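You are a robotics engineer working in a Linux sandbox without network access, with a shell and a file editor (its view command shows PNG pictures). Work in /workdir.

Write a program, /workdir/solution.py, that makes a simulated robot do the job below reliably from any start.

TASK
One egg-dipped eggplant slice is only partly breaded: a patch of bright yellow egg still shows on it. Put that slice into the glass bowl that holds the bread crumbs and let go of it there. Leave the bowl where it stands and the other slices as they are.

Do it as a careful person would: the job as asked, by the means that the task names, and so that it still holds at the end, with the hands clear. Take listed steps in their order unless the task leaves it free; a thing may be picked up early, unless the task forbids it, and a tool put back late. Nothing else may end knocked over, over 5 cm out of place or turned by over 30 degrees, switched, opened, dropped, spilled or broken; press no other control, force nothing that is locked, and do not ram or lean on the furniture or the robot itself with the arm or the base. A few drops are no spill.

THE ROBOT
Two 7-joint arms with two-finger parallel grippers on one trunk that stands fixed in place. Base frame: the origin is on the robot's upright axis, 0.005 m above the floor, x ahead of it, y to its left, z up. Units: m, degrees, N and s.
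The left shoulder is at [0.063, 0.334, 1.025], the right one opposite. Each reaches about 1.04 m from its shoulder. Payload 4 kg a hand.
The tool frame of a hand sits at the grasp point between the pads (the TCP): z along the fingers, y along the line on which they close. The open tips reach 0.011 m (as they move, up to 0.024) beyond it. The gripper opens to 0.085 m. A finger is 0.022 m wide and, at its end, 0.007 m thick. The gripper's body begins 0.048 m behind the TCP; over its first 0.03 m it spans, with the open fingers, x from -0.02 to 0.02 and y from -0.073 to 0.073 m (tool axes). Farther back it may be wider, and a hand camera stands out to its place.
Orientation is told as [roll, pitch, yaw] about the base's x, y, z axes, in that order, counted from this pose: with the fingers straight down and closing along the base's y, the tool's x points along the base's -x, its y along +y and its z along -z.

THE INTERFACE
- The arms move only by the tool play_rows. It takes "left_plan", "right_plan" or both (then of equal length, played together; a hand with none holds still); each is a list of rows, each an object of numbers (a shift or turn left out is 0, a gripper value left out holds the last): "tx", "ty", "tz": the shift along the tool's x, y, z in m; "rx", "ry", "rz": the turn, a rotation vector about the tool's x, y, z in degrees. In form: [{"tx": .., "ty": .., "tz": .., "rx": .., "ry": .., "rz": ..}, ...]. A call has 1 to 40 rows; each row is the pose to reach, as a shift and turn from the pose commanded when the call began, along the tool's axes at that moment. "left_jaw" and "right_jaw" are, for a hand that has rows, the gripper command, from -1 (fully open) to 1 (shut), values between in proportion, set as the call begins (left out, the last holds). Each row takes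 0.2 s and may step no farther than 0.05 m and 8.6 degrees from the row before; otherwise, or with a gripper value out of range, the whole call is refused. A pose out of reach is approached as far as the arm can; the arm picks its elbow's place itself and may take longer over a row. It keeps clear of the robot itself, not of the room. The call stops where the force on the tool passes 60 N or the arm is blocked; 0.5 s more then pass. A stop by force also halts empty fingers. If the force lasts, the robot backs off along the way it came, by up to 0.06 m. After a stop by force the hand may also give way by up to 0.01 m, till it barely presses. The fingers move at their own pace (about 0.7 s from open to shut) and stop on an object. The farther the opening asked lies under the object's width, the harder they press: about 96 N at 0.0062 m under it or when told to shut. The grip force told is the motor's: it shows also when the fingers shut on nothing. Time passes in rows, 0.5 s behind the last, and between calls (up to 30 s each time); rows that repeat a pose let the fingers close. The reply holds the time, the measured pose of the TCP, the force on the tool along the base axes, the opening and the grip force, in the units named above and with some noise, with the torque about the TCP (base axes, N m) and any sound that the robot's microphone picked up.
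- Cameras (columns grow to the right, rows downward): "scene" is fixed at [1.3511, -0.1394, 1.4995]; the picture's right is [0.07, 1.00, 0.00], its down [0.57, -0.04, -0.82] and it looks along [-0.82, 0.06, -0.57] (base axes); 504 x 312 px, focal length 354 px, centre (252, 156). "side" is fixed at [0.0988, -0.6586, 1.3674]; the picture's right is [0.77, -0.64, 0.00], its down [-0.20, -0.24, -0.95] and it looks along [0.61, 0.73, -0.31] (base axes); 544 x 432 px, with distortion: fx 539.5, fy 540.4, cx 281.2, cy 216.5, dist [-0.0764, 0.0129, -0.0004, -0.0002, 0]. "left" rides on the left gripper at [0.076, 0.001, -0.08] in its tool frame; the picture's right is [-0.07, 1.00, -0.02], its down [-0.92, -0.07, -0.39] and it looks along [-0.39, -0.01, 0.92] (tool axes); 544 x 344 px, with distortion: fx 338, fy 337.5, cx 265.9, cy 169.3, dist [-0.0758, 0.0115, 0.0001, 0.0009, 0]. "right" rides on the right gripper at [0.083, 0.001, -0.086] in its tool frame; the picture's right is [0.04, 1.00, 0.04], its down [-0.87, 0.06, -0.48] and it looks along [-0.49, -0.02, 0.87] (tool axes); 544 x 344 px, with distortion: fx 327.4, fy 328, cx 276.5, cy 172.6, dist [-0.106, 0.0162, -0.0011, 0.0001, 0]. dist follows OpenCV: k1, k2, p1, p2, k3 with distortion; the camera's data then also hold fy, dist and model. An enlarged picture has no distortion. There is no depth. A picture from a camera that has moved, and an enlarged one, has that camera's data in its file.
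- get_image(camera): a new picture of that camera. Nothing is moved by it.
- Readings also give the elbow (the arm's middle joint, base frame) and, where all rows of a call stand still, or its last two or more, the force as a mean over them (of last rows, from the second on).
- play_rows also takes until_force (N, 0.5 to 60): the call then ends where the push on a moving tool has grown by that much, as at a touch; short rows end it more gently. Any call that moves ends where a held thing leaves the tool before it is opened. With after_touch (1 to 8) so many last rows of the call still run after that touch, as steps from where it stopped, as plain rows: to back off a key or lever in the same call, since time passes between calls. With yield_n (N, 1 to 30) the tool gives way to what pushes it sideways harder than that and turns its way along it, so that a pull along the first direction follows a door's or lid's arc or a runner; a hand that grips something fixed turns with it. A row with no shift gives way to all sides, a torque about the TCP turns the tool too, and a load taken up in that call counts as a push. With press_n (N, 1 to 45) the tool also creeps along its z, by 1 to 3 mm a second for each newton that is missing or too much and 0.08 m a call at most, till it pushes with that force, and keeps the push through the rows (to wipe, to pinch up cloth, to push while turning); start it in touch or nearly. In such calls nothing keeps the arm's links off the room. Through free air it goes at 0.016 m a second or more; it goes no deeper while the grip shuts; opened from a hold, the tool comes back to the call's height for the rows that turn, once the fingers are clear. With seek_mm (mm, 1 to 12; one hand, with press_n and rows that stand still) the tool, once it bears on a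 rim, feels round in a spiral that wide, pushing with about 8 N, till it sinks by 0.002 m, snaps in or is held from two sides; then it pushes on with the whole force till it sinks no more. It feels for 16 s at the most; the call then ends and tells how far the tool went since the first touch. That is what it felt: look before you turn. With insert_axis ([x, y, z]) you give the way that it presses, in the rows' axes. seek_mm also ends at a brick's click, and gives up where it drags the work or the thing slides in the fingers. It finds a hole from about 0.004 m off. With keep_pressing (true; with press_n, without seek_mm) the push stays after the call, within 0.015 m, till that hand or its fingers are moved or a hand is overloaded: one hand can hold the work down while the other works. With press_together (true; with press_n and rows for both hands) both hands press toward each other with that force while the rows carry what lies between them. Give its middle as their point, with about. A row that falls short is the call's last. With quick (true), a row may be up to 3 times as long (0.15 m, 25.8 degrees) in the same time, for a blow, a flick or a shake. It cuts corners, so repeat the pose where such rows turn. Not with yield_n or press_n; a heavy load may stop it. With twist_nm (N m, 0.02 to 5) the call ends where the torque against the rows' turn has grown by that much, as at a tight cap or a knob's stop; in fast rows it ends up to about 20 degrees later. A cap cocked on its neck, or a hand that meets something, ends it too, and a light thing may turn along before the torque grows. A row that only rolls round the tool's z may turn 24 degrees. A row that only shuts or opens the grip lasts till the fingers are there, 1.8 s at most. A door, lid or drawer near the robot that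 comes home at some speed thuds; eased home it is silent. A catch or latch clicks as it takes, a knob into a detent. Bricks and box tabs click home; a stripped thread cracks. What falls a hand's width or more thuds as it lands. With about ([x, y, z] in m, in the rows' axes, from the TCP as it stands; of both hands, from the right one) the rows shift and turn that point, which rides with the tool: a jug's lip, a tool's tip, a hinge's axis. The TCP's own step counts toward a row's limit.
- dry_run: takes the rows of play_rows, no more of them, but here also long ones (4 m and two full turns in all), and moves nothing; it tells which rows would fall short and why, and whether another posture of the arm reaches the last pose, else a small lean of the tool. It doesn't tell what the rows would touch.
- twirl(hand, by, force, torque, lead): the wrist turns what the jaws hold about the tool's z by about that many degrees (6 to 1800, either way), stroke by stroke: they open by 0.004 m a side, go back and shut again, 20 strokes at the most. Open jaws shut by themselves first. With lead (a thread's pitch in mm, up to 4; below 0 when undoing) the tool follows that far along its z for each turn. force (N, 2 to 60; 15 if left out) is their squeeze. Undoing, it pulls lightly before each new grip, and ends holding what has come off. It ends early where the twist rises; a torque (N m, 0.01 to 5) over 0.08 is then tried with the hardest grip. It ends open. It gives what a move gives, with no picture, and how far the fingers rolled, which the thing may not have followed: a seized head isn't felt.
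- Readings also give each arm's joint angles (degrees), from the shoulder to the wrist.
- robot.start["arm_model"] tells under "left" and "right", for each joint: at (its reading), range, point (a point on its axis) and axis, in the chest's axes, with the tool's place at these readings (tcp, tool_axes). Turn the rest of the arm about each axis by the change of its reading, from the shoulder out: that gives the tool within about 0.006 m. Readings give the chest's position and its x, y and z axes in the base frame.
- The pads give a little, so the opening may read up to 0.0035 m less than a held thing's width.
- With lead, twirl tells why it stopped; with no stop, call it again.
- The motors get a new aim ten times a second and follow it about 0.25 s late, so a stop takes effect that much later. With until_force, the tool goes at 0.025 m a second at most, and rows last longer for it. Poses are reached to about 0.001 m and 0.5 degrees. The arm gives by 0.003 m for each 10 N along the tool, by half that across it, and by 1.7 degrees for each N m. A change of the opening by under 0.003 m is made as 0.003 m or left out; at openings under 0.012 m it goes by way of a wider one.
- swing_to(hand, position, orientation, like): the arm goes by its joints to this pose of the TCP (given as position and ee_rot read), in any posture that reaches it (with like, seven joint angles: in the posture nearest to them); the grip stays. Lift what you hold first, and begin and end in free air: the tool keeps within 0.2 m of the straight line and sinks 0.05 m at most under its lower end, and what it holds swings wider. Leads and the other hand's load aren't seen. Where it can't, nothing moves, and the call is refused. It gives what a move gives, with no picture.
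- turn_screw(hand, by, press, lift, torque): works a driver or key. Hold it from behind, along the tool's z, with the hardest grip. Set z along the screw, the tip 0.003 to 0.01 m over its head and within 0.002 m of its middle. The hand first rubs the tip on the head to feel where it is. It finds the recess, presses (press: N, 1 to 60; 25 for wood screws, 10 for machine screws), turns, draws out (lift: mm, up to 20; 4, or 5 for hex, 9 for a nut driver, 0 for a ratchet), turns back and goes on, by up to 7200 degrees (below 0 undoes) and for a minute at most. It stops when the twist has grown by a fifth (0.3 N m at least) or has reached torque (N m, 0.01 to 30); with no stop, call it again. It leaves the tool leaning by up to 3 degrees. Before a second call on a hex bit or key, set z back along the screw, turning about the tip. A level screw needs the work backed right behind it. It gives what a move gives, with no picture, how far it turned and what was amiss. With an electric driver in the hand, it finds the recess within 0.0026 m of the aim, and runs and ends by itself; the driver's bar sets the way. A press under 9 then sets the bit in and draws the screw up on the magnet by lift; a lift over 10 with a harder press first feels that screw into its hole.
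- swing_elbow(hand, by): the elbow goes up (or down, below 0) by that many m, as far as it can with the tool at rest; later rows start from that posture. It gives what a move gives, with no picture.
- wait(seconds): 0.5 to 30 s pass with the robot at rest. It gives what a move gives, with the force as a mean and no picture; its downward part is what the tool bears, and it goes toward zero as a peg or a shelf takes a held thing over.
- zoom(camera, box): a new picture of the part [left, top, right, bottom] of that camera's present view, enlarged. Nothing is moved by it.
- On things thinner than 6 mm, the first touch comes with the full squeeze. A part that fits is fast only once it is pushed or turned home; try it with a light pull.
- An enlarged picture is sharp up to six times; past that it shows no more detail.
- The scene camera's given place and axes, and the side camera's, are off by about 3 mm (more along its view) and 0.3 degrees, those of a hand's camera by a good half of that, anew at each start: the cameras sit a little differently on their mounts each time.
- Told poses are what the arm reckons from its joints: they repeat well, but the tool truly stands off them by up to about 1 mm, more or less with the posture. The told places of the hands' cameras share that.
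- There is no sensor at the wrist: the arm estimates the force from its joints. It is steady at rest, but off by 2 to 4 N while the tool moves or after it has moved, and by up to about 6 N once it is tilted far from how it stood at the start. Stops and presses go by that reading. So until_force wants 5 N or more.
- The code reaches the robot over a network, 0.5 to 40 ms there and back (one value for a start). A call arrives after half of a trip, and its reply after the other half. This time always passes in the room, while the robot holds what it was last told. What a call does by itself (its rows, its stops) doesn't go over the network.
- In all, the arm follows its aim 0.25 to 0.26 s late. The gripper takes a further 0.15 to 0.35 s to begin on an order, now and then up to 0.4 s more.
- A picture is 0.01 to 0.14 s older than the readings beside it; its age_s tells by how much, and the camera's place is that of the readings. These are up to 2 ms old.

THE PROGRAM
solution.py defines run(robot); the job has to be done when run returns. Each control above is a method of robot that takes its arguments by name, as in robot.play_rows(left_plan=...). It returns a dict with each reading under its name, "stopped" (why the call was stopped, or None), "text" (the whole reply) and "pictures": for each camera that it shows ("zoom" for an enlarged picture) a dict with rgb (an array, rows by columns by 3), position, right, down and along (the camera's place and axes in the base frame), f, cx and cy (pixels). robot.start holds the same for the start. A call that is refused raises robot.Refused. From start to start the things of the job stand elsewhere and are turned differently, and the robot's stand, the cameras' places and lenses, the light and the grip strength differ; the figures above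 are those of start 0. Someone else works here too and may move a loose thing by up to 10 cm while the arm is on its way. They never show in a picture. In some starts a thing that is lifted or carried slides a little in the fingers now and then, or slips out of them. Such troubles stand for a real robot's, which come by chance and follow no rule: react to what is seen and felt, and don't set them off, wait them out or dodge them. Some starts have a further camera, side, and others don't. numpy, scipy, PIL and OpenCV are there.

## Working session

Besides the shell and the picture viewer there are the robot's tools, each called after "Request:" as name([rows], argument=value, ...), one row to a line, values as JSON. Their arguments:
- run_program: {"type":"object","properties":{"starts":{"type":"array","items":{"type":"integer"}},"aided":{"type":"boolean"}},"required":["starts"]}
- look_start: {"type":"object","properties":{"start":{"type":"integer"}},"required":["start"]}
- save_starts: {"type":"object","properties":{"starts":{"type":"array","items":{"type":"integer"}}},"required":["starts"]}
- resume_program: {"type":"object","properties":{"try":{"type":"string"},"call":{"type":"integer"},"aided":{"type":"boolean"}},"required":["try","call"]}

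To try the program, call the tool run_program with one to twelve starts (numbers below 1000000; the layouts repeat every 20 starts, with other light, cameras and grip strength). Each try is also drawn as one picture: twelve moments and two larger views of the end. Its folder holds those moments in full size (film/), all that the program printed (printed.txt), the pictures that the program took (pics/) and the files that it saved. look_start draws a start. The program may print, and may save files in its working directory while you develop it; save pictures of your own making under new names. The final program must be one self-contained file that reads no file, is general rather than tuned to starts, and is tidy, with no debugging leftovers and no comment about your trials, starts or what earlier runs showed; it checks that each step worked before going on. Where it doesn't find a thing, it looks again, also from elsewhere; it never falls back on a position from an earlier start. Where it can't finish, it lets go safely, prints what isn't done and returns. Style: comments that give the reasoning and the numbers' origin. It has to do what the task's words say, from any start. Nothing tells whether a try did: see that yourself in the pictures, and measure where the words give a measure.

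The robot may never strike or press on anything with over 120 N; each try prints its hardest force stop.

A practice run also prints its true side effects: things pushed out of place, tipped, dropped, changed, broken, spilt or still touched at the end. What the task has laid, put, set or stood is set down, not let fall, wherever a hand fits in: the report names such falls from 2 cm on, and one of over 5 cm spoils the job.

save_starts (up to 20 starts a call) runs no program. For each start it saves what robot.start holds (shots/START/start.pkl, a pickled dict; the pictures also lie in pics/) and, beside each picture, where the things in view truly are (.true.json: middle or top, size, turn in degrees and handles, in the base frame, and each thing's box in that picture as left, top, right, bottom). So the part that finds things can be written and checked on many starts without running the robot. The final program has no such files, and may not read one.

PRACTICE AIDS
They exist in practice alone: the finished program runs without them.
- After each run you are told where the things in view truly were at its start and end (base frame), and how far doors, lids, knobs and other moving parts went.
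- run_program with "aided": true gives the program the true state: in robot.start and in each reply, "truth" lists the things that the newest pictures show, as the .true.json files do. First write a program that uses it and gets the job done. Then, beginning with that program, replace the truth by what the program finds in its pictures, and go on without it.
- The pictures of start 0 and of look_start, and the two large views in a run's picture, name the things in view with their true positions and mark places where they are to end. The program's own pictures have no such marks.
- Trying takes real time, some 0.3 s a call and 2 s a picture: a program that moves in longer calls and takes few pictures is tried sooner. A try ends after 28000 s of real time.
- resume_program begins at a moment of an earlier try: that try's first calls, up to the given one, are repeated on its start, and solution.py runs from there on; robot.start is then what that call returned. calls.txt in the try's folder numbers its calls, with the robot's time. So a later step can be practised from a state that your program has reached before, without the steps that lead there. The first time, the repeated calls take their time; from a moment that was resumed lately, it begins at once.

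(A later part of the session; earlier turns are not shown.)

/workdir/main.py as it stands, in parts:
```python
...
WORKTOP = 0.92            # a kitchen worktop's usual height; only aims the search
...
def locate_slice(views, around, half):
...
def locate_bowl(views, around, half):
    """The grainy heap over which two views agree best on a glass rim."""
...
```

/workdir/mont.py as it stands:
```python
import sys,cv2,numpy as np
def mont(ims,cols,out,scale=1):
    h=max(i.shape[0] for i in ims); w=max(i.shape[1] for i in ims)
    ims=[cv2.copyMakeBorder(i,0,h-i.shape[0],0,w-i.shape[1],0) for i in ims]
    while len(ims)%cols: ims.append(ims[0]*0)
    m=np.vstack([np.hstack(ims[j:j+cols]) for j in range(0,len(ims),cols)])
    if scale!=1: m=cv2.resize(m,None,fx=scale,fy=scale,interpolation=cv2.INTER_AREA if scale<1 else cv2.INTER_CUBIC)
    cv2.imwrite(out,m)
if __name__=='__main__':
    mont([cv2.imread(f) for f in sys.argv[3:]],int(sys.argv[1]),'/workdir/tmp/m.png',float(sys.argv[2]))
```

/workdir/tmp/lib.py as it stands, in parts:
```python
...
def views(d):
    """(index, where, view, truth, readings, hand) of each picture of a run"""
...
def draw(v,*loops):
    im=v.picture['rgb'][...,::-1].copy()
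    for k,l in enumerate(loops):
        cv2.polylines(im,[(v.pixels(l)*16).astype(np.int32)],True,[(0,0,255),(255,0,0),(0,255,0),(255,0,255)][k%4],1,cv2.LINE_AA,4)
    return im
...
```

Request:
run_program(starts=[51,52,53,54,55,56,57,58,59,60,61,63])

```text
start 51: the program ran to its end; ended at 71 s after 31 calls; force stops 0; side effects: none; picture: runs/017_start51/film.png
truly, at the start (base frame, m): egg-dipped eggplant slice middle [0.872, 0.173, 0.932], turned 75.0 degrees; crumb bowl top [0.861, -0.052, 0.912], turned 106.0 degrees
truly, at the end (base frame, m): egg-dipped eggplant slice middle [0.872, -0.058, 0.933], turned 64.0 degrees; crumb bowl top [0.861, -0.052, 0.912], turned 106.0 degrees; glass crumb bowl middle [0.861, -0.052, 0.942], turned 106.0 degrees; raw eggplant slice middle [0.984, 0.184, 0.931], turned 13.0 degrees; raw eggplant slice middle [0.935, -0.289, 0.943], turned 105.0 degrees; raw eggplant slice middle [0.938, -0.285, 0.931], turned 55.0 degrees; raw eggplant slice middle [0.937, -0.287, 0.919], turned 5.0 degrees; white slice plate middle [0.936, -0.287, 0.917], turned 5.0 degrees; dish soap middle [1.058, -0.16, 1.019], turned -163.0 degrees; glass egg bowl middle [1.058, 0.039, 0.942], turned 5.0 degrees; wooden cutting board middle [1.027, 0.258, 0.917], turned 5.0 degrees; brown jar cap middle [1.131, 0.132, 1.034], turned 9.0 degrees
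truly, parts that move: far cart drawer slides from 0 (shut) to 280 (open) mm: 52.5 at the start, 52.5 to 52.5 on the way, 52.5 at the end
Done: the partly breaded slice lies in the bowl of crumbs.
cpu 1

start 52: the program ran to its end; ended at 72 s after 31 calls; force stops 0; side effects: none; picture: runs/017_start52/film.png
truly, at the start (base frame, m): egg-dipped eggplant slice middle [0.884, 0.118, 0.924], turned 68.0 degrees; crumb bowl top [0.885, -0.104, 0.904], turned -81.0 degrees
truly, at the end (base frame, m): egg-dipped eggplant slice middle [0.897, -0.101, 0.925], turned 83.0 degrees; crumb bowl top [0.885, -0.104, 0.904], turned -81.0 degrees; glass crumb bowl middle [0.885, -0.104, 0.934], turned -81.0 degrees; raw eggplant slice middle [0.996, 0.114, 0.923], turned 6.0 degrees; raw eggplant slice middle [0.943, -0.36, 0.935], turned 102.0 degrees; wooden cutting board middle [1.048, 0.182, 0.909], turned -2.0 degrees
truly, parts that move: far cart drawer slides from 0 (shut) to 280 (open) mm: 0 at the start, 0 to 0 on the way, 0 at the end; egg carton lid turns from 0 (shut) to 150 (open) degrees: -0 at the start, -0 to -0 on the way, -0 at the end
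Done: the partly breaded slice lies in the bowl of crumbs.
cpu 2

start 53: the program ran to its end; ended at 69 s after 31 calls; force stops 0; side effects: none; picture: runs/017_start53/film.png
truly, at the start (base frame, m): egg-dipped eggplant slice middle [0.856, 0.017, 0.916], turned 72.0 degrees; crumb bowl top [0.848, -0.135, 0.895], turned -2.0 degrees
truly, at the end (base frame, m): egg-dipped eggplant slice middle [0.858, -0.131, 0.916], turned 105.0 degrees; crumb bowl top [0.848, -0.135, 0.895], turned -2.0 degrees; glass crumb bowl middle [0.848, -0.135, 0.925], turned -2.0 degrees; breaded eggplant slice middle [0.84, 0.311, 0.901], turned 0.0 degrees; raw eggplant slice middle [0.968, 0.022, 0.915], turned 10.0 degrees; pepper mill middle [1.012, -0.29, 0.98], turned -106.0 degrees; wooden cutting board middle [1.014, 0.094, 0.9], turned 2.0 degrees; glass egg bowl middle [1.041, -0.123, 0.925], turned 0.0 degrees; breaded eggplant slice middle [0.923, 0.307, 0.9], turned 0.0 degrees; brown jar cap middle [1.121, -0.036, 1.017], turned 4.0 degrees
truly, parts that move: far cart drawer slides from 0 (shut) to 280 (open) mm: 0 at the start, 0 to 0 on the way, 0 at the end; foil seal turns from 0 (shut) to 150 (open) degrees: 12 at the start, 12 to 12 on the way, 12 at the end
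Done: the partly breaded slice lies in the bowl of crumbs.
cpu 2

start 54: the program ran to its end; ended at 71 s after 31 calls; force stops 0; side effects: none; picture: runs/017_start54/film.png
truly, at the start (base frame, m): egg-dipped eggplant slice middle [0.855, 0.012, 0.928], turned 62.0 degrees; crumb bowl top [0.802, -0.22, 0.908], turned 88.0 degrees
truly, at the end (base frame, m): egg-dipped eggplant slice middle [0.815, -0.218, 0.929], turned 90.0 degrees; crumb bowl top [0.802, -0.22, 0.908], turned 88.0 degrees; glass crumb bowl middle [0.802, -0.22, 0.938], turned 88.0 degrees; breaded eggplant slice middle [0.862, 0.291, 0.913], turned -6.0 degrees; raw eggplant slice middle [0.967, -0.002, 0.927], turned 0.0 degrees; glass egg bowl middle [1.02, -0.163, 0.938], turned -6.0 degrees; breaded eggplant slice middle [0.947, 0.278, 0.912], turned -6.0 degrees; wooden cutting board middle [1.024, 0.061, 0.913], turned -8.0 degrees; pepper mill middle [1.008, -0.314, 0.993], turned 114.0 degrees; brown jar cap middle [1.109, -0.086, 1.03], turned -2.0 degrees
truly, parts that move: far cart drawer slides from 0 (shut) to 280 (open) mm: 0 at the start, 0 to 0 on the way, 0 at the end; egg carton lid turns from 0 (shut) to 150 (open) degrees: -0 at the start, -0 to -0 on the way, -0 at the end
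Done: the partly breaded slice lies in the bowl of crumbs.
cpu 2

start 55: the program ran to its end; ended at 205 s after 105 calls; force stops 0; side effects: none; picture: runs/017_start55/film.png
truly, at the start (base frame, m): egg-dipped eggplant slice middle [0.83, -0.038, 0.933], turned 61.0 degrees; crumb bowl top [0.771, -0.301, 0.912], turned 91.0 degrees
truly, at the end (base frame, m): egg-dipped eggplant slice middle [0.83, -0.038, 0.933], turned 61.0 degrees; crumb bowl top [0.771, -0.301, 0.912], turned 91.0 degrees; glass crumb bowl middle [0.771, -0.301, 0.942], turned 91.0 degrees; breaded eggplant slice middle [0.832, 0.235, 0.918], turned -5.0 degrees; raw eggplant slice middle [0.941, -0.055, 0.932], turned -1.0 degrees; breaded eggplant slice middle [0.914, 0.222, 0.917], turned -6.0 degrees; brown jar cap middle [1.075, -0.14, 1.034], turned -2.0 degrees; glass egg bowl middle [0.986, -0.218, 0.942], turned -6.0 degrees; breaded eggplant slice middle [0.856, 0.335, 0.917], turned -5.0 degrees; wooden cutting board middle [1.0, 0.007, 0.917], turned -9.0 degrees; breaded eggplant slice middle [0.995, 0.211, 0.917], turned -5.0 degrees; foil-lined baking pan middle [0.97, 0.275, 0.921], turned -7.0 degrees; garlic powder jar middle [1.075, -0.14, 0.974], turned -2.0 degrees; breaded eggplant slice middle [0.945, 0.325, 0.917], turned -5.0 degrees
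truly, parts that move: far cart drawer slides from 0 (shut) to 280 (open) mm: 52.1 at the start, 52.1 to 52.1 on the way, 52.1 at the end; foil seal turns from 0 (shut) to 150 (open) degrees: 12 at the start, 12 to 12 on the way, 12 at the end
Looking again: the fingers met something before they were down.
Looking again: the fingers met something before they were down.
Looking again: the fingers met something before they were down.
Looking again: the way to the slice is barred.
Looking again: the way to the slice is barred.
Looking again: the way to the slice is barred.
Looking again: the way to the slice is barred.
Not done: the slice wasn't seen in the bowl of crumbs; 7 attempts failed.
cpu 8

start 56: the program ran to its end; ended at 72 s after 32 calls; force stops 0; side effects: none; picture: runs/017_start56/film.png
truly, at the start (base frame, m): egg-dipped eggplant slice middle [0.835, 0.132, 0.932], turned 69.0 degrees; crumb bowl top [0.831, -0.13, 0.912], turned -85.0 degrees
truly, at the end (base frame, m): egg-dipped eggplant slice middle [0.845, -0.125, 0.933], turned 93.0 degrees; crumb bowl top [0.831, -0.13, 0.912], turned -85.0 degrees; glass crumb bowl middle [0.831, -0.13, 0.942], turned -85.0 degrees; raw eggplant slice middle [0.948, 0.131, 0.931], turned 7.0 degrees; raw eggplant slice middle [0.911, -0.342, 0.943], turned 105.0 degrees; wooden cutting board middle [0.998, 0.2, 0.916], turned -1.0 degrees; raw eggplant slice middle [0.915, -0.338, 0.931], turned 55.0 degrees; breaded eggplant slice middle [0.797, 0.405, 0.917], turned 5.0 degrees; raw eggplant slice middle [0.913, -0.34, 0.919], turned 5.0 degrees; white slice plate middle [0.913, -0.34, 0.917], turned 5.0 degrees; pepper mill middle [1.071, -0.187, 0.997], turned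 -116.0 degrees; brown jar cap middle [1.11, 0.078, 1.034], turned 9.0 degrees; glass egg bowl middle [1.036, -0.014, 0.942], turned 5.0 degrees
truly, parts that move: far cart drawer slides from 0 (shut) to 280 (open) mm: 0 at the start, 0 to 0 on the way, 0 at the end
Done: the partly breaded slice lies in the bowl of crumbs.
cpu 2

start 57: the program ran to its end; ended at 70 s after 31 calls; force stops 0; side effects: none; picture: runs/017_start57/film.png
truly, at the start (base frame, m): egg-dipped eggplant slice middle [0.844, 0.153, 0.929], turned 77.0 degrees; crumb bowl top [0.84, -0.008, 0.908], turned -80.0 degrees
truly, at the end (base frame, m): egg-dipped eggplant slice middle [0.847, -0.011, 0.929], turned 73.0 degrees; crumb bowl top [0.84, -0.008, 0.908], turned -80.0 degrees; glass crumb bowl middle [0.84, -0.008, 0.939], turned -80.0 degrees; raw eggplant slice middle [0.956, 0.167, 0.928], turned 15.0 degrees; raw eggplant slice middle [0.92, -0.307, 0.94], turned 107.0 degrees; raw eggplant slice middle [0.923, -0.303, 0.928], turned 57.0 degrees; raw eggplant slice middle [0.922, -0.305, 0.916], turned 7.0 degrees; white slice plate middle [0.921, -0.305, 0.913], turned 7.0 degrees; can of tomatoes middle [1.05, -0.129, 0.958], turned -179.0 degrees; wooden cutting board middle [0.996, 0.242, 0.913], turned 7.0 degrees; brown jar cap middle [1.105, 0.119, 1.031], turned 11.0 degrees; glass egg bowl middle [1.034, 0.025, 0.939], turned 7.0 degrees
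truly, parts that move: far cart drawer slides from 0 (shut) to 280 (open) mm: 0 at the start, 0 to 0 on the way, 0 at the end; foil seal turns from 0 (shut) to 150 (open) degrees: 12 at the start, 12 to 12 on the way, 12 at the end
Done: the partly breaded slice lies in the bowl of crumbs.
cpu 2

start 58: the program ran to its end; ended at 70 s after 31 calls; force stops 0; side effects: none; picture: runs/017_start58/film.png
truly, at the start (base frame, m): egg-dipped eggplant slice middle [0.818, -0.032, 0.922], turned 64.0 degrees; crumb bowl top [0.791, -0.197, 0.901], turned -99.0 degrees; glass crumb bowl middle [0.791, -0.197, 0.931], turned -99.0 degrees
truly, at the end (base frame, m): egg-dipped eggplant slice middle [0.806, -0.196, 0.922], turned 98.0 degrees; crumb bowl top [0.791, -0.197, 0.901], turned -99.0 degrees; glass crumb bowl middle [0.791, -0.197, 0.931], turned -99.0 degrees; raw eggplant slice middle [0.929, -0.043, 0.921], turned 2.0 degrees; breaded eggplant slice middle [0.878, 0.265, 0.907], turned 15.0 degrees; pepper mill middle [0.907, -0.361, 0.986], turned -61.0 degrees; glass egg bowl middle [0.989, -0.192, 0.931], turned -6.0 degrees; brown jar cap middle [1.08, -0.116, 1.023], turned -2.0 degrees; wooden cutting board middle [0.986, 0.021, 0.906], turned -6.0 degrees; breaded eggplant slice middle [0.959, 0.27, 0.906], turned 9.0 degrees; breaded eggplant slice middle [0.872, 0.356, 0.906], turned 8.0 degrees; garlic powder jar middle [1.08, -0.116, 0.963], turned -2.0 degrees
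truly, parts that move: far cart drawer slides from 0 (shut) to 280 (open) mm: 49.8 at the start, 49.8 to 49.8 on the way, 49.8 at the end; foil seal turns from 0 (shut) to 150 (open) degrees: 12 at the start, 12 to 12 on the way, 12 at the end
Done: the partly breaded slice lies in the bowl of crumbs.
cpu 2

start 59: the program ran to its end; ended at 71 s after 31 calls; force stops 0; side effects: none; picture: runs/017_start59/film.png
truly, at the start (base frame, m): egg-dipped eggplant slice middle [0.856, 0.149, 0.92], turned 76.0 degrees; crumb bowl top [0.849, -0.018, 0.899], turned 1.0 degrees
truly, at the end (base frame, m): egg-dipped eggplant slice middle [0.862, -0.023, 0.92], turned 69.0 degrees; crumb bowl top [0.849, -0.018, 0.899], turned 1.0 degrees; glass crumb bowl middle [0.849, -0.018, 0.929], turned 1.0 degrees; pepper mill middle [1.005, -0.169, 0.984], turned 57.0 degrees; raw eggplant slice middle [0.967, 0.163, 0.919], turned 14.0 degrees; raw eggplant slice middle [0.929, -0.311, 0.93], turned 106.0 degrees; raw eggplant slice middle [0.933, -0.308, 0.918], turned 56.0 degrees; raw eggplant slice middle [0.931, -0.31, 0.906], turned 6.0 degrees; wooden cutting board middle [1.008, 0.238, 0.904], turned 6.0 degrees; white slice plate middle [0.931, -0.31, 0.904], turned 6.0 degrees; brown jar cap middle [1.116, 0.114, 1.021], turned 10.0 degrees; glass egg bowl middle [1.045, 0.02, 0.929], turned 6.0 degrees
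truly, parts that move: far cart drawer slides from 0 (shut) to 280 (open) mm: 0 at the start, 0 to 0 on the way, 0 at the end; foil seal turns from 0 (shut) to 150 (open) degrees: 12 at the start, 12 to 12 on the way, 12 at the end
Done: the partly breaded slice lies in the bowl of crumbs.
cpu 1

start 60: the program ran to its end; ended at 72 s after 31 calls; force stops 0; side effects: none; picture: runs/017_start60/film.png
truly, at the start (base frame, m): egg-dipped eggplant slice middle [0.89, -0.026, 0.921], turned 62.0 degrees; crumb bowl top [0.835, -0.204, 0.9], turned 2.0 degrees
truly, at the end (base frame, m): egg-dipped eggplant slice middle [0.855, -0.203, 0.921], turned 90.0 degrees; crumb bowl top [0.839, -0.204, 0.9], turned 2.0 degrees; glass crumb bowl middle [0.839, -0.204, 0.93], turned 2.0 degrees; breaded eggplant slice middle [0.902, 0.261, 0.906], turned -2.0 degrees; raw eggplant slice middle [1.001, -0.041, 0.92], turned 0.0 degrees; breaded eggplant slice middle [0.982, 0.244, 0.905], turned -8.0 degrees; breaded eggplant slice middle [0.916, 0.351, 0.905], turned -8.0 degrees; glass egg bowl middle [1.04, -0.202, 0.93], turned -7.0 degrees
truly, parts that move: far cart drawer slides from 0 (shut) to 280 (open) mm: 0 at the start, 0 to 0 on the way, 0 at the end
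Done: the partly breaded slice lies in the bowl of crumbs.
cpu 2

start 61: the program ran to its end; ended at 71 s after 31 calls; force stops 0; side effects: none; picture: runs/017_start61/film.png
truly, at the start (base frame, m): egg-dipped eggplant slice middle [0.856, -0.057, 0.931], turned 62.0 degrees; crumb bowl top [0.813, -0.231, 0.911], turned 176.0 degrees
truly, at the end (base frame, m): egg-dipped eggplant slice middle [0.828, -0.227, 0.932], turned 91.0 degrees; crumb bowl top [0.815, -0.23, 0.911], turned 176.0 degrees; glass crumb bowl middle [0.815, -0.23, 0.941], turned 176.0 degrees; breaded eggplant slice middle [0.906, 0.238, 0.916], turned -6.0 degrees; raw eggplant slice middle [0.968, -0.072, 0.93], turned 0.0 degrees; breaded eggplant slice middle [0.987, 0.224, 0.915], turned -7.0 degrees; wooden cutting board middle [1.026, -0.009, 0.916], turned -8.0 degrees; breaded eggplant slice middle [0.931, 0.33, 0.915], turned -7.0 degrees; glass egg bowl middle [1.027, -0.225, 0.941], turned -5.0 degrees; brown jar cap middle [1.116, -0.147, 1.033], turned -1.0 degrees; pepper mill middle [0.953, -0.405, 0.996], turned 67.0 degrees
truly, parts that move: far cart drawer slides from 0 (shut) to 280 (open) mm: 0 at the start, 0 to 0 on the way, 0 at the end
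Done: the partly breaded slice lies in the bowl of crumbs.
cpu 2

start 63: the program ran to its end; ended at 71 s after 31 calls; force stops 0; side effects: none; picture: runs/017_start63/film.png
truly, at the start (base frame, m): egg-dipped eggplant slice middle [0.894, -0.028, 0.932], turned 66.0 degrees; crumb bowl top [0.855, -0.195, 0.911], turned 172.0 degrees
truly, at the end (base frame, m): egg-dipped eggplant slice middle [0.869, -0.193, 0.932], turned 91.0 degrees; crumb bowl top [0.855, -0.195, 0.911], turned 172.0 degrees; glass crumb bowl middle [0.855, -0.195, 0.941], turned 172.0 degrees; breaded eggplant slice middle [0.906, 0.27, 0.917], turned 0.0 degrees; raw eggplant slice middle [1.006, -0.035, 0.931], turned 4.0 degrees; pepper mill middle [0.982, -0.355, 0.996], turned 135.0 degrees; breaded eggplant slice middle [0.986, 0.255, 0.916], turned -6.0 degrees; breaded eggplant slice middle [0.923, 0.359, 0.916], turned -6.0 degrees; wooden cutting board middle [1.06, 0.031, 0.916], turned -4.0 degrees; glass egg bowl middle [1.055, -0.19, 0.941], turned -6.0 degrees
truly, parts that move: far cart drawer slides from 0 (shut) to 280 (open) mm: 0 at the start, 0 to 0 on the way, 0 at the end
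Done: the partly breaded slice lies in the bowl of crumbs.
cpu 2
```

```bash
cd /workdir && grep "straddle/move\|line_up/move" runs/017_start55/trace.txt | cut -c1-230; python3 - <<'EOF'
import sys; sys.path.insert(0,'/workdir/tmp')
from lib import *
V,T=views('runs/017_start55'); c=np.array([.84,0,WORKTOP])
S=[v for v in V if 'survey' in v.where]
for k in range(0,8,2):
    D=locate_slice(S[k:k+2],c,.45); print(D.middle,D.axes[:,2],locate_bowl(S[k:k+2],c,.45))
mont([draw(v) for v in V[:4]]+[draw(v) for v in V if 'line_up' in v.where][3:5],3,'tmp/m.png',.8)
EOF
```

```text
14 t=42.2 pick_up/line_up/move right p=[0.7624, -0.0046, 1.0112] e=[0.0, 42.9, 155.9] F=[-1.0, 1.5, 0.7] w=0.0851 g=0.0 
16 t=44.2 pick_up/straddle/move right p=[0.8274, -0.0387, 0.9596] e=[-0.1, 42.9, 155.9] F=[-1.6, 1.0, -0.5] w=0.0851 g=0.1 
18 t=46.9 pick_up/straddle/move right p=[0.8278, -0.0389, 0.9428] e=[-0.1, 43.2, 155.8] F=[-1.2, 2.2, 0.9] w=0.0851 g=0.5 stopped in row 11 (right hand): the force on the tool changed by as much as was asked; the
19 t=48.4 pick_up/straddle/move right p=[0.8276, -0.0388, 0.9428] e=[-0.1, 43.2, 155.8] F=[-0.5, 1.8, 1.7] w=0.0851 g=0.3 stopped in row 5 (right hand): the force on the tool changed by as much as was asked; the 
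29 t=69.1 pick_up/line_up/move right p=[0.7585, -0.0453, 1.0093] e=[-0.3, 41.7, -174.0] F=[-0.8, 1.0, -0.6] w=0.0851 g=0.0 
31 t=71.0 pick_up/straddle/move right p=[0.8299, -0.0397, 0.9569] e=[-0.4, 41.7, -174.0] F=[-2.2, 0.0, -0.4] w=0.0851 g=0.1 
33 t=73.6 pick_up/straddle/move right p=[0.8298, -0.0392, 0.9427] e=[0.0, 41.9, -173.7] F=[-2.1, 2.2, 1.4] w=0.0851 g=0.1 stopped in row 10 (right hand): the force on the tool changed by as much as was asked; the
34 t=75.2 pick_up/straddle/move right p=[0.829, -0.0401, 0.9425] e=[0.0, 41.8, -173.8] F=[-2.2, 2.1, 0.6] w=0.0851 g=0.7 stopped in row 5 (right hand): the force on the tool changed by as much as was asked; the 
44 t=96.6 pick_up/line_up/move right p=[0.7677, 0.0048, 1.0088] e=[0.0, 55.7, 146.8] F=[-0.5, 1.2, 1.0] w=0.0851 g=0.0 
46 t=98.6 pick_up/straddle/move right p=[0.8278, -0.0378, 0.9559] e=[-0.3, 62.1, 143.6] F=[-1.4, 2.7, -0.8] w=0.0851 g=0.0 
48 t=101.0 pick_up/straddle/move right p=[0.8279, -0.0388, 0.9424] e=[-0.3, 62.0, 143.6] F=[-1.1, 1.9, 1.7] w=0.0851 g=0.2 stopped in row 10 (right hand): the force on the tool changed by as much as was asked; the
49 t=102.6 pick_up/straddle/move right p=[0.8276, -0.0383, 0.9424] e=[-0.3, 62.4, 143.6] F=[-1.2, 1.6, 1.9] w=0.0851 g=0.2 stopped in row 5 (right hand): the force on the tool changed by as much as was asked; the 
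59 t=124.7 pick_up/line_up/move right p=[0.7503, -0.0526, 1.0618] e=[-7.2, 41.2, 172.2] F=[-1.0, 2.0, -0.2] w=0.0851 g=0.1 
61 t=125.8 pick_up/straddle/move right p=[0.7536, -0.0543, 1.0584] e=[-7.2, 41.2, 171.8] F=[-1.4, 1.4, -0.1] w=0.0851 g=0.0 
71 t=145.5 pick_up/line_up/move right p=[0.7627, -0.0633, 1.0097] e=[-0.2, 42.1, -159.0] F=[-0.9, -1.0, -1.5] w=0.0851 g=0.0 
73 t=147.1 pick_up/straddle/move right p=[0.7985, -0.0486, 0.9814] e=[0.1, 42.0, -173.8] F=[-1.5, 1.9, -0.5] w=0.0851 g=0.0 
83 t=167.5 pick_up/line_up/move right p=[0.7632, -0.065, 1.0085] e=[-0.3, 42.2, -159.4] F=[-1.7, 1.2, 2.0] w=0.0851 g=0.1 
85 t=169.0 pick_up/straddle/move right p=[0.8003, -0.05, 0.9809] e=[-0.2, 42.1, -174.5] F=[-0.6, -0.1, 0.1] w=0.0851 g=0.1 
95 t=189.4 pick_up/line_up/move right p=[0.763, -0.0639, 1.0084] e=[-0.3, 42.2, -159.4] F=[-0.8, 1.0, -1.0] w=0.0851 g=0.2 
97 t=190.9 pick_up/straddle/move right p=[0.7985, -0.0492, 0.9802] e=[-0.1, 41.9, -174.2] F=[-0.5, 0.8, -0.6] w=0.0851 g=0.0 
[ 0.831 -0.038  0.931] [0. 0. 1.] None
[ 0.83  -0.035  0.932] [0. 0. 1.] Bowl(middle=array([ 0.772, -0.301,  0.919]))
[ 0.83  -0.037  0.931] [0. 0. 1.] None
[ 0.83  -0.037  0.931] [0. 0. 1.] None
```

View /workdir/tmp/m.png

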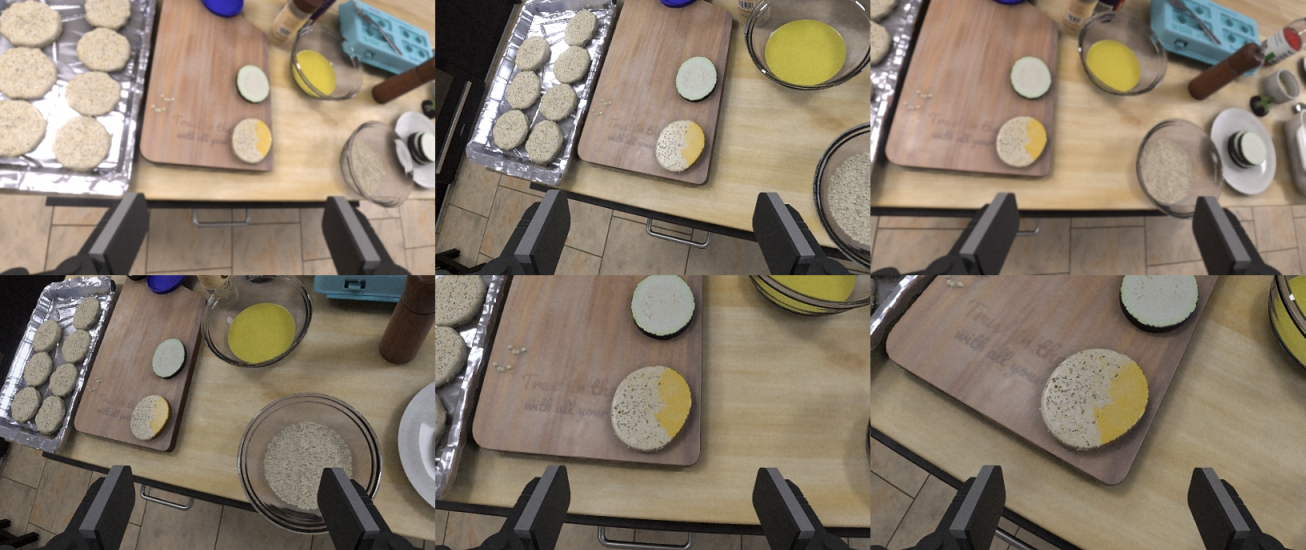

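```bash
cd /workdir && python3 - <<'EOF'
import pickle
L=pickle.load(open('runs/017_start55/log.pkl','rb'))
for i in (14,29,44,59,61,71,73):
    r=L[i][2]; print(i,r['right_joint angles'],len(L[i][1]['right_plan']),{k:round(v,3) for k,v in L[i][1]['right_plan'][-1].items()}); print('   ',[l for l in r['text'].split('\n') if not l.startswith(('left_','right_','time','chest'))])
print(L[0][2]['arm_model']['right']['range'], list(L[73][2].keys())[-6:])
EOF
```

```text
14 [44.5, 54.6, 18.0, 41.8, 24.6, 64.1, -67.7] 13 {'tx': -0.145, 'ty': -0.186, 'tz': 0.254, 'rx': -34.71, 'ry': 5.062, 'rz': 8.37}
    ["right joints allow a turn about the tool's z of: [120.0, -250.0]"]
29 [43.2, 40.7, 29.3, 72.6, -10.3, 30.5, -13.8] 9 {'tx': -0.117, 'ty': 0.011, 'tz': 0.184, 'rx': -14.88, 'ry': -1.191, 'rz': -13.493}
    ["right joints allow a turn about the tool's z of: [190.0, -230.0]"]
44 [59.1, 70.1, 70.0, 35.9, -12.8, 67.8, -66.9] 13 {'tx': -0.118, 'ty': -0.035, 'tz': 0.207, 'rx': -42.187, 'ry': 19.016, 'rz': 10.447}
    ["right joints allow a turn about the tool's z of: [120.0, -260.0]"]
59 [175.3, -58.7, 94.6, 68.9, 96.0, 77.3, -71.8] 9 {'tx': -0.12, 'ty': -0.003, 'tz': 0.19, 'rx': -22.864, 'ry': 0.917, 'rz': -4.701}
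    ['right hand out of reach, approached as far as the arm can: row 6 (row 6: joint 1 at its end (1 is at the shoulder); short by 0.023 m and 2.0 degrees)', "right joints allow a turn about the tool's z of: [100.0, -240.0]"]
61 [175.3, -59.6, 93.8, 68.7, 97.3, 77.9, -72.1] 10 {'tx': -0.013, 'ty': -0.009, 'tz': 0.131, 'rx': -6.004, 'ry': 0.714, 'rz': -1.394}
    ['right hand out of reach, approached as far as the arm can: row 2 (row 2: joint 1 at its end (1 is at the shoulder); short by 0.012 m and 1.0 degrees)', "right joints allow a turn about the tool's z of: [100.0, -240.0]"]
71 [165.1, -69.2, 84.3, 77.2, 100.3, 69.3, -46.9] 9 {'tx': -0.11, 'ty': 0.029, 'tz': 0.182, 'rx': -4.745, 'ry': -3.813, 'rz': -24.344}
    ["right joints allow a turn about the tool's z of: [130.0, -220.0]"]
73 [175.4, -70.1, 92.1, 67.0, 106.7, 73.3, -60.5] 8 {'tx': 0.018, 'ty': -0.001, 'tz': 0.085, 'rx': -18.067, 'ry': 0.0, 'rz': 20.065}
    ['right hand out of reach, approached as far as the arm can: row 4 (row 4: joint 1 at its end (1 is at the shoulder); short by 0.005 m and 1.0 degrees)', "right joints allow a turn about the tool's z of: [110.0, -230.0]"]
[[-175.0, 175.0], [-126.0, 126.0], [-175.0, 175.0], [2.0, 145.0], [-175.0, 175.0], [-117.0, 117.0], [-175.0, 175.0]] ['right_elbow', 'right hand out of reach, approached as far as the arm can', "right joints allow a turn about the tool's z of", 'chest position', 'chest axes', 'pictures']
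```

```bash
cd /workdir && cat mk.sh && cat p1.py
```

```text
cd /workdir && cat p1.py p2.py > main.py && cat main.py dbg.py > solution.py && python3 -c "import solution"
"""Put the partly breaded eggplant slice into the glass bowl of bread crumbs.

Both hand cameras look down on the worktop and find the slice (a pale disc with
a yellow patch) and the bowl (a grainy heap inside a rim). The work lies so far
out that a hand only gets there leaning forward, so it works with its camera on
top, and the arm is used that leans least in the bowl. The slice is soft: it is
taken by its edges with a measured squeeze and set down on the crumbs.

Lengths are in m, angles in degrees, forces in N, places in the base frame.
"""
from dataclasses import dataclass, replace

import cv2
import numpy as np
from scipy import ndimage
from scipy.spatial.transform import Rotation

UP = np.array([0.0, 0.0, 1.0])

# The hand. FINGERS_DOWN is the attitude from which orientations are counted.
FINGERS_DOWN = np.diag([-1.0, 1.0, -1.0])
FULL_OPEN = 0.085
PAD_HALF_WIDTH = 0.011

# The things' usual sizes, measured in rectified pictures. Where they are, how
# high they lie and the slice's own outline are found anew in every run.
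WORKTOP = 0.92            # a kitchen worktop's usual height; only aims the search
SLICE_RADIUS = 0.039      # an oval of about 0.073 by 0.084
SLICE_THICKNESS = 0.012
HEAP_RADIUS = 0.060
RIM_RADIUS = 0.087
RIM_HEIGHT = 0.050        # over the top of the crumbs, the bowl's reference point
# Section through the glass as (radius, height over the crumbs): inside up, outside down.
GLASS = np.array([(0.059, 0.0), (0.069, 0.015), (0.076, 0.036), (0.080, 0.050),
                  (0.087, 0.050), (0.087, 0.044), (0.082, 0.036), (0.074, 0.015),
                  (0.064, 0.0), (0.045, -0.020)])


# ---------------------------------------------------------------- geometry

def unit(v):
    return v / np.linalg.norm(v)


def heading(azimuth):
    return np.array([np.cos(np.radians(azimuth)), np.sin(np.radians(azimuth)), 0.0])


def azimuth_of(v):
    return np.degrees(np.arctan2(v[1], v[0]))


def level_distance(a, b):
    return np.linalg.norm((a - b)[..., :2], axis=-1)


def attitude(azimuth, lean):
    """Tool axes: fingers leaning from straight down toward azimuth, camera on top."""
    return Rotation.from_euler("ZYZ", [azimuth, -lean, 180], degrees=True).as_matrix() @ FINGERS_DOWN


def tip_reach(width):
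    """How far the tips stand beyond the TCP: they ride on 0.057 links, from 0.011 (open) to 0.024."""
    return 0.024 - 0.0572 + np.sqrt(0.0572 ** 2 - (width / 2 - 0.006) ** 2)


def tip_corner(width):
    """The lowest point of the leaning fingers, midway between them, in tool axes."""
    return np.array([-PAD_HALF_WIDTH, 0.0, tip_reach(width)])


def hand_boxes(width):
    """The hand as boxes (x, y and z ranges in tool axes), from its data and pictures of it."""
    tip, y = tip_reach(width), width / 2
    finger = [((-0.011, 0.011), (y, y + 0.007), (tip - 0.038, tip)),                    # pad
              ((-0.008, 0.008), (y + 0.007, y + 0.013), (tip - 0.040, tip - 0.007)),    # its back
              ((-0.014, 0.014), (y + 0.003, y + 0.018), (tip - 0.052, tip - 0.038)),    # its joint
              ((-0.014, 0.014), (y + 0.018, y + 0.031), (tip - 0.104, tip - 0.046))]    # outer link
    body = [((-0.020, 0.020), (-0.042, 0.042), (-0.102, -0.048)),
            ((-0.054, -0.031), (-0.016, 0.016), (-0.120, -0.084)),    # housing opposite the camera
            ((-0.034, 0.034), (-0.030, 0.030), (-0.160, -0.102))]
    return finger + [(x, (-b, -a), z) for x, (a, b), z in finger] + body


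def hand_points(width):
    """Points 0.004 apart on the boxes' ends, sides and undersides, which can meet the bowl."""
    points = []
    for box in hand_boxes(width):
        ticks = [np.linspace(a, b, int(np.ceil((b - a) / 0.004)) + 1) for a, b in box]
        solid = np.stack(np.meshgrid(*ticks, indexing="ij"), -1)
        shell = np.ones(solid.shape[:3], bool)
        shell[1:, 1:-1, :-1] = False
        points.append(solid[shell])
    return np.concatenate(points)


def glass_distances():
    """Distance to the glass by (height + 0.1, radius), in cells of a millimetre."""
    air = np.ones((300, 300), np.uint8)
    cv2.fillPoly(air, [np.round((GLASS + (0, 0.1)) * 1000).astype(np.int32)], 0)
    return ndimage.distance_transform_edt(air) / 1000


GLASS_DISTANCES = glass_distances()


@dataclass
class Bowl:
    middle: np.ndarray    # of the crumbs' top

    def gap(self, points):
        """The least distance of these points from the glass."""
        local = (points - self.middle) * 1000
        rows = np.clip(np.round(local[:, 2] + 100), 0, 299).astype(int)
        columns = np.clip(np.round(np.hypot(local[:, 0], local[:, 1])), 0, 299).astype(int)
        return GLASS_DISTANCES[rows, columns].min()

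    def holds(self, point):
        return (level_distance(point, self.middle) < HEAP_RADIUS
                and abs(point[2] - self.middle[2]) < RIM_HEIGHT)


@dataclass
class Slice:
    middle: np.ndarray    # of its upper face
    axes: np.ndarray      # columns: two directions in that face, and its normal
    outline: np.ndarray   # from the middle, in those axes

    @property
    def radius(self):
        return np.linalg.norm(self.outline, axis=1).mean()

    def resized(self, radius):
        return replace(self, outline=self.outline * radius / self.radius)


# ---------------------------------------------------------------- seeing

ANGLES = np.linspace(0, 2 * np.pi, 90, endpoint=False)
SPOKES = np.c_[np.cos(ANGLES), np.sin(ANGLES), np.zeros(len(ANGLES))]
LEVEL = np.eye(3)
PLAIN_RIM = 0.28    # a rim's strength is about 0.45, that of chance lines about 0.15


class View:
    """A picture that is read at points in space.

    Colours are kept as logarithms, so that their differences don't depend on the
    camera's brightness or colour cast.
    """

    def __init__(self, picture):
        self.picture = picture
        self.eye = np.asarray(picture["position"], float)
        self.axes = np.array([picture["right"], picture["down"], picture["along"]], float)
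        self.colour = np.log(np.asarray(picture["rgb"], np.float32) + 8)
        self.free = np.ones(self.colour.shape[:2], np.uint8)

    def pixels(self, points):
        pic = self.picture
        local = (points - self.eye) @ self.axes.T
        depth = np.maximum(local[..., 2], 0.001)
        x, y = local[..., 0] / depth, local[..., 1] / depth
        k1, k2, p1, p2, k3 = pic.get("dist", np.zeros(5))
        rr = np.minimum(x * x + y * y, 2.0)    # the lens model holds only inside the picture
        bend = 1 + rr * (k1 + rr * (k2 + rr * k3))
        u = pic["cx"] + pic["f"] * (x * bend + 2 * p1 * x * y + p2 * (rr + 2 * x * x))
        v = pic["cy"] + pic.get("fy", pic["f"]) * (y * bend + p1 * (rr + 2 * y * y) + 2 * p2 * x * y)
        return np.clip(np.stack([u, v], -1) - 0.5, -9999, 9999).astype(np.float32)

    def hide(self, corners):
        """Leave out what lies behind this convex body, and 10 px round it for the camera's error."""
        hull = cv2.convexHull(self.pixels(corners).astype(np.int32))
        cv2.fillConvexPoly(self.free, hull, 0)
        cv2.polylines(self.free, [hull], True, 0, 20)

    def sample(self, points):
        """The colours at a table of points, and which of the points are in sight."""
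        at = self.pixels(points)
        return (cv2.remap(self.colour, at, None, cv2.INTER_LINEAR, borderMode=cv2.BORDER_REPLICATE),
                cv2.remap(self.free, at, None, cv2.INTER_NEAREST) > 0)

    def at_height(self, point, z):
        """The point at height z on the line of sight through this one."""
        return self.eye + (point - self.eye) * (z - self.eye[2]) / (point[2] - self.eye[2])


def square(half, step):
    """A level square of points round the origin."""
    ticks = np.arange(-round(half / step), round(half / step) + 1) * step
    x, y = np.meshgrid(ticks, ticks)
    return np.stack([x, y, np.zeros_like(x)], -1)


def blur(image, sigma):
    return cv2.GaussianBlur(image, (0, 0), sigma)


def brightness(colour):
    """Green alone: in it, egg and breading are equally bright."""
    return np.ascontiguousarray(colour[..., 1])


def yellowness(colour):
    return (colour[..., 0] + colour[..., 1]) / 2 - colour[..., 2]


def peaks(score, count, apart):
    """Cells of the highest local maxima, best first."""
    rows, columns = np.nonzero((score == ndimage.maximum_filter(score, apart)) & (score > 0.02))
    best = np.argsort(-score[rows, columns])[:count]
    return list(zip(rows[best], columns[best]))


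def edge_field(image, seen, faint):
    """Gradients as complex numbers, levelled off above `faint` so that no one edge outweighs the rest."""
    down, right = np.gradient(image)
    gradient = right + 1j * down
    return gradient / (abs(gradient) + faint) * ndimage.binary_erosion(seen, iterations=2)


def ring_mean(field, radius, spread, order=0):
    """The field's mean on a ring round each cell; order 1 or 2 takes the radial part of its direction."""
    half = int(radius + 3 * spread)
    y, x = np.mgrid[-half:half + 1, -half:half + 1]
    ring = np.exp(-0.5 * ((np.hypot(x, y) - radius) / spread) ** 2)
    ring = ring / ring.sum() * np.exp(1j * order * np.arctan2(y, x))
    return sum(cv2.filter2D(part(field).astype(np.float32), -1, part(ring).astype(np.float32),
                            borderType=cv2.BORDER_CONSTANT) for part in (np.real, np.imag))


def best_loop(gain):
    """For gains by (spoke, radius): the best way round that changes by a cell a spoke at most."""
    total, moves = np.zeros(gain.shape[1]), []
    for row in np.tile(gain, (3, 1)):    # of three laps, the middle one closes on itself
        padded = np.pad(total, 1, constant_values=-np.inf)
        choices = np.stack([padded[:-2], padded[1:-1], padded[2:]])
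        moves.append(choices.argmax(0) - 1)
        total = choices.max(0) + row
    path = [total.argmax()]
    for move in moves[:0:-1]:
        path.append(path[-1] + move[path[-1]])
    return np.array(path[::-1][len(gain):2 * len(gain)])


def trace_disc(view, middle, axes):
    """Follow the edge of a pale disc of about the slice's size; None if there is none."""
    radii = np.arange(SLICE_RADIUS - 0.016, SLICE_RADIUS + 0.016, 0.0005)
    waves = np.column_stack([np.ones(len(ANGLES))]
                            + [wave(k * ANGLES) for k in (1, 2, 3) for wave in (np.cos, np.sin)])
    prior = np.diag([0, 0, 0, 0.3, 0.3, 2, 2])    # keeps a hidden stretch of the outline round
    spokes = np.arange(len(ANGLES))
    for _ in range(2):
        colour, seen = view.sample(middle + (SPOKES[:, None] * radii[:, None]) @ axes.T)
        smooth = ndimage.gaussian_filter(brightness(colour), (0.7, 1.5), mode=("wrap", "nearest"))
        seen = ndimage.binary_erosion(seen, np.ones((1, 5)), border_value=1)
        fall = -2 * np.gradient(smooth, axis=1) * seen    # per mm
        path = best_loop(fall / (abs(fall) + 0.08))
        sharp = fall[spokes, path] > 0.015
        if sharp.mean() < 0.45:
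            return None
        fit = waves @ np.linalg.solve(waves[sharp].T @ waves[sharp] + prior,
                                      waves[sharp].T @ radii[path][sharp])
        centroid = 2 / 3 * (fit ** 3) @ SPOKES / (fit ** 2).sum()
        middle, outline = middle + axes @ centroid, SPOKES * fit[:, None] - centroid
    disc = Slice(middle, axes, outline)
    # A slice shows an edge all round; chance loops among other things have long gaps.
    return disc if sharp.mean() > 0.82 and abs(disc.radius / SLICE_RADIUS - 1) < 0.17 else None


def egg_contrast(view, disc):
    """How much yellower a patch of this disc is than the rest; 0 unless it looks like the slice."""
    inner = np.sqrt(np.linspace(0.01, 0.8, 30))    # rings of equal area, short of the edge
    colour, seen = view.sample(disc.middle + (disc.outline[:, None] * inner[:, None]) @ disc.axes.T)
    if seen.mean() < 0.5:
        return 0.0
    yellow, bright = yellowness(colour)[seen], brightness(colour)[seen]
    plain, most = np.percentile(yellow, [25, 90])
    egg = yellow > (plain + most) / 2
    # The patch covers about a third of the slice, and the whole face is evenly bright.
    if (not 0.15 < egg.mean() < 0.6 or np.ptp(np.percentile(bright, [10, 90])) > 0.4
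            or abs(np.median(bright[egg]) - np.median(bright[~egg])) > 0.15):
        return 0.0
    return most - plain


def slices_in(view, around, half, axes=LEVEL):
    """Discs of the slice's size with a yellow patch, in the plane through `around`, plainest first."""
    step = 0.002
    points = around + square(half + 0.05, step) @ axes.T
    colour, seen = view.sample(points)
    roundness = -ring_mean(edge_field(blur(brightness(colour), 1), seen, 0.04), SLICE_RADIUS / step, 2, 1)
    found = []
    for cell in peaks(roundness, 20 if half > 0.2 else 6, 15):
        disc = trace_disc(view, points[cell], axes)
        contrast = egg_contrast(view, disc) if disc else 0
        # Raw and fully breaded slices stay under 0.1; the egg patch gives about 0.45, less in glare.
        if contrast > 0.15:
            found.append((contrast * roundness[cell], disc))
    return [disc for _, disc in sorted(found, key=lambda pair: -pair[0])]


def rim_near(views, middle, within):
    """The rim's best fit to all views near a bowl's supposed middle: (middle, strength from 0 to 1)."""
    step = 0.001
    offsets = square(within + 0.1, step)
    lines = sight = 0
    for view in views:
        colour, seen = view.sample(middle + RIM_HEIGHT * UP + offsets)
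        # Glass shows as thin lines, bright or dark: squaring makes both flanks of a line count.
        lines = lines + edge_field(blur(colour.mean(-1), 1), seen, 0.013) ** 2
        sight = sight + seen
    radius = (RIM_RADIUS - 0.003) / step
    score = ring_mean(lines, radius, 2.5, 2) / np.maximum(ring_mean(sight, radius, 2.5), 0.35 * len(views))
    score[np.linalg.norm(offsets, axis=-1) > within] = -1
    best = np.unravel_index(score.argmax(), score.shape)
    return middle + offsets[best], score[best]


def heaps_in(view, around, half):
    """Places where a disc of the heap's size is grainy all over: (middle, how much so from 0 to 1)."""
    step = 0.001
    points = around + square(half + 0.06, step)
    colour, seen = view.sample(points)
    bright = brightness(colour)
    # Grains about 4 mm wide vary in every direction, wood and edges only in one.
    down, right = np.gradient(blur(bright, 1) - blur(bright, 3))
    xx, xy, yy = blur(right * right, 4), blur(right * down, 4), blur(down * down, 4)
    grain = np.maximum(0, (xx + yy) / 2 - np.hypot((xx - yy) / 2, xy))
    # Breaded slices are grainy too, but too small to fill the heap's disc without their edges.
    coarse = np.hypot(*np.gradient(blur(bright, 4)))
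    crumby = seen * grain / (grain + 0.005 ** 2) / (1 + (coarse / 0.015) ** 2)
    crumby = cv2.resize(crumby.astype(np.float32), None, fx=0.25, fy=0.25, interpolation=cv2.INTER_AREA)
    filled = np.minimum.reduce([ring_mean(crumby, radius / 0.004, 1.2) for radius in (0.015, 0.032, 0.047)])
    return [(points[4 * row, 4 * column], filled[row, column])
            for row, column in peaks(filled, 6, 15) if filled[row, column] > 0.3]


def egg_on_crumbs(view, bowl):
    """Whether a good third of the slice's yellow patch (some 1400 square mm) shows on the heap."""
    offsets = square(HEAP_RADIUS, 0.001)
    colour, seen = view.sample(bowl.middle + offsets)
    on_heap = seen & (np.linalg.norm(offsets, axis=-1) < HEAP_RADIUS - 0.006)
    if on_heap.sum() < 4000:
        return False
    yellow = blur(yellowness(colour), 2)
    return ndimage.binary_opening(on_heap & (yellow > np.median(yellow[on_heap]) + 0.15), iterations=4).sum() > 500


def detail(colour):
    """Speckles, grains and the egg patch's border, without the shading."""
    layers = np.dstack([brightness(colour), 0.5 * yellowness(colour)])
    return blur(layers, 1) - blur(layers, 4)


def match(first, second, middle, axes, half, slack):
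    """Find the first view's square round `middle` in the second: (its place in that plane, the correlation)."""
    pattern, seen = first.sample(middle + square(half, 0.001) @ axes.T)
    offsets = square(half + slack, 0.001) @ axes.T
    field, field_seen = second.sample(middle + offsets)
    noise = np.random.default_rng(0).normal(0, 0.02, field.shape[:2] + (2,))    # what is hidden matches nothing
    field = np.where(field_seen[..., None], detail(field), noise).astype(np.float32)
    fit = cv2.matchTemplate(field, detail(pattern) * seen[..., None], cv2.TM_CCOEFF_NORMED)
    row, column = np.unravel_index(fit.argmax(), fit.shape)
    return middle + offsets[row + len(pattern) // 2, column + len(pattern) // 2], fit[row, column]


def triangulate(first, second, middle, half, axes=LEVEL):
    """Where the textured face truly lies that the first view shows at `middle`, or None."""
    for slack in (0.05, 0.008):
        twin, fit = match(first, second, middle, axes, half, slack)
        rays = np.column_stack([unit(middle - first.eye), -unit(twin - second.eye)])
        lengths = np.linalg.lstsq(rays, second.eye - first.eye, rcond=None)[0]
        miss = second.eye - first.eye - rays @ lengths
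        middle = first.eye + lengths[0] * rays[:, 0]
        # Each camera is off by about 2 mm, so true lines of sight pass within 12 mm.
        if np.linalg.norm(miss) > 0.012 or abs(middle[2] - WORKTOP) > 0.12:
            return None
    return middle if fit > 0.3 else None


def face_axes(first, second, middle):
    """How the slice lies: level, unless a sloping plane makes two views agree clearly better."""
    def fit(tilt):
        axes = Rotation.from_rotvec([*tilt, 0], degrees=True).as_matrix()
        return match(first, second, middle, axes, 0.025, 0.03)[1]

    tilt = np.zeros(2)
    for step, count in ((10, 3), (3, 2)):
        ticks = step * np.arange(-count, count + 1)
        tilt = max((tilt + (a, b) for a in ticks for b in ticks), key=fit)
    if np.linalg.norm(tilt) < 6 or fit(tilt) < fit((0, 0)) + 0.08:
        return LEVEL
    return Rotation.from_rotvec([*tilt, 0], degrees=True).as_matrix()


def partners(view, views):
    """The other views that stand far enough off to give a depth, newest first."""
    return [other for other in views[::-1] if level_distance(other.eye, view.eye) > 0.1]


def locate_slice(views, around, half):
    for view in views[::-1]:
        for disc in slices_in(view, around, half)[:2]:
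            for other in partners(view, views):
                axes = face_axes(view, other, disc.middle)
                middle = triangulate(view, other, disc.middle, 0.025, axes)
                if middle is None:
                    continue
                pair = [twin for one in (view, other) if (twin := trace_disc(one, middle, axes))]
                if pair:
                    return pair[0].resized(np.mean([twin.radius for twin in pair]))
    return None


def locate_bowl(views, around, half):
    """The grainy heap over which two views agree best on a glass rim."""
    best, bowl = 0, None
    for view in views:
        for middle, graininess in heaps_in(view, around, half):
            for other in partners(view, views)[:2]:
                place = triangulate(view, other, middle, 0.033)
                if place is not None:
                    place, rim = rim_near([view, other], place, 0.025)
                    if rim > PLAIN_RIM and rim * graininess > best:
                        best, bowl = rim * graininess, Bowl(place)
    return bowl
```

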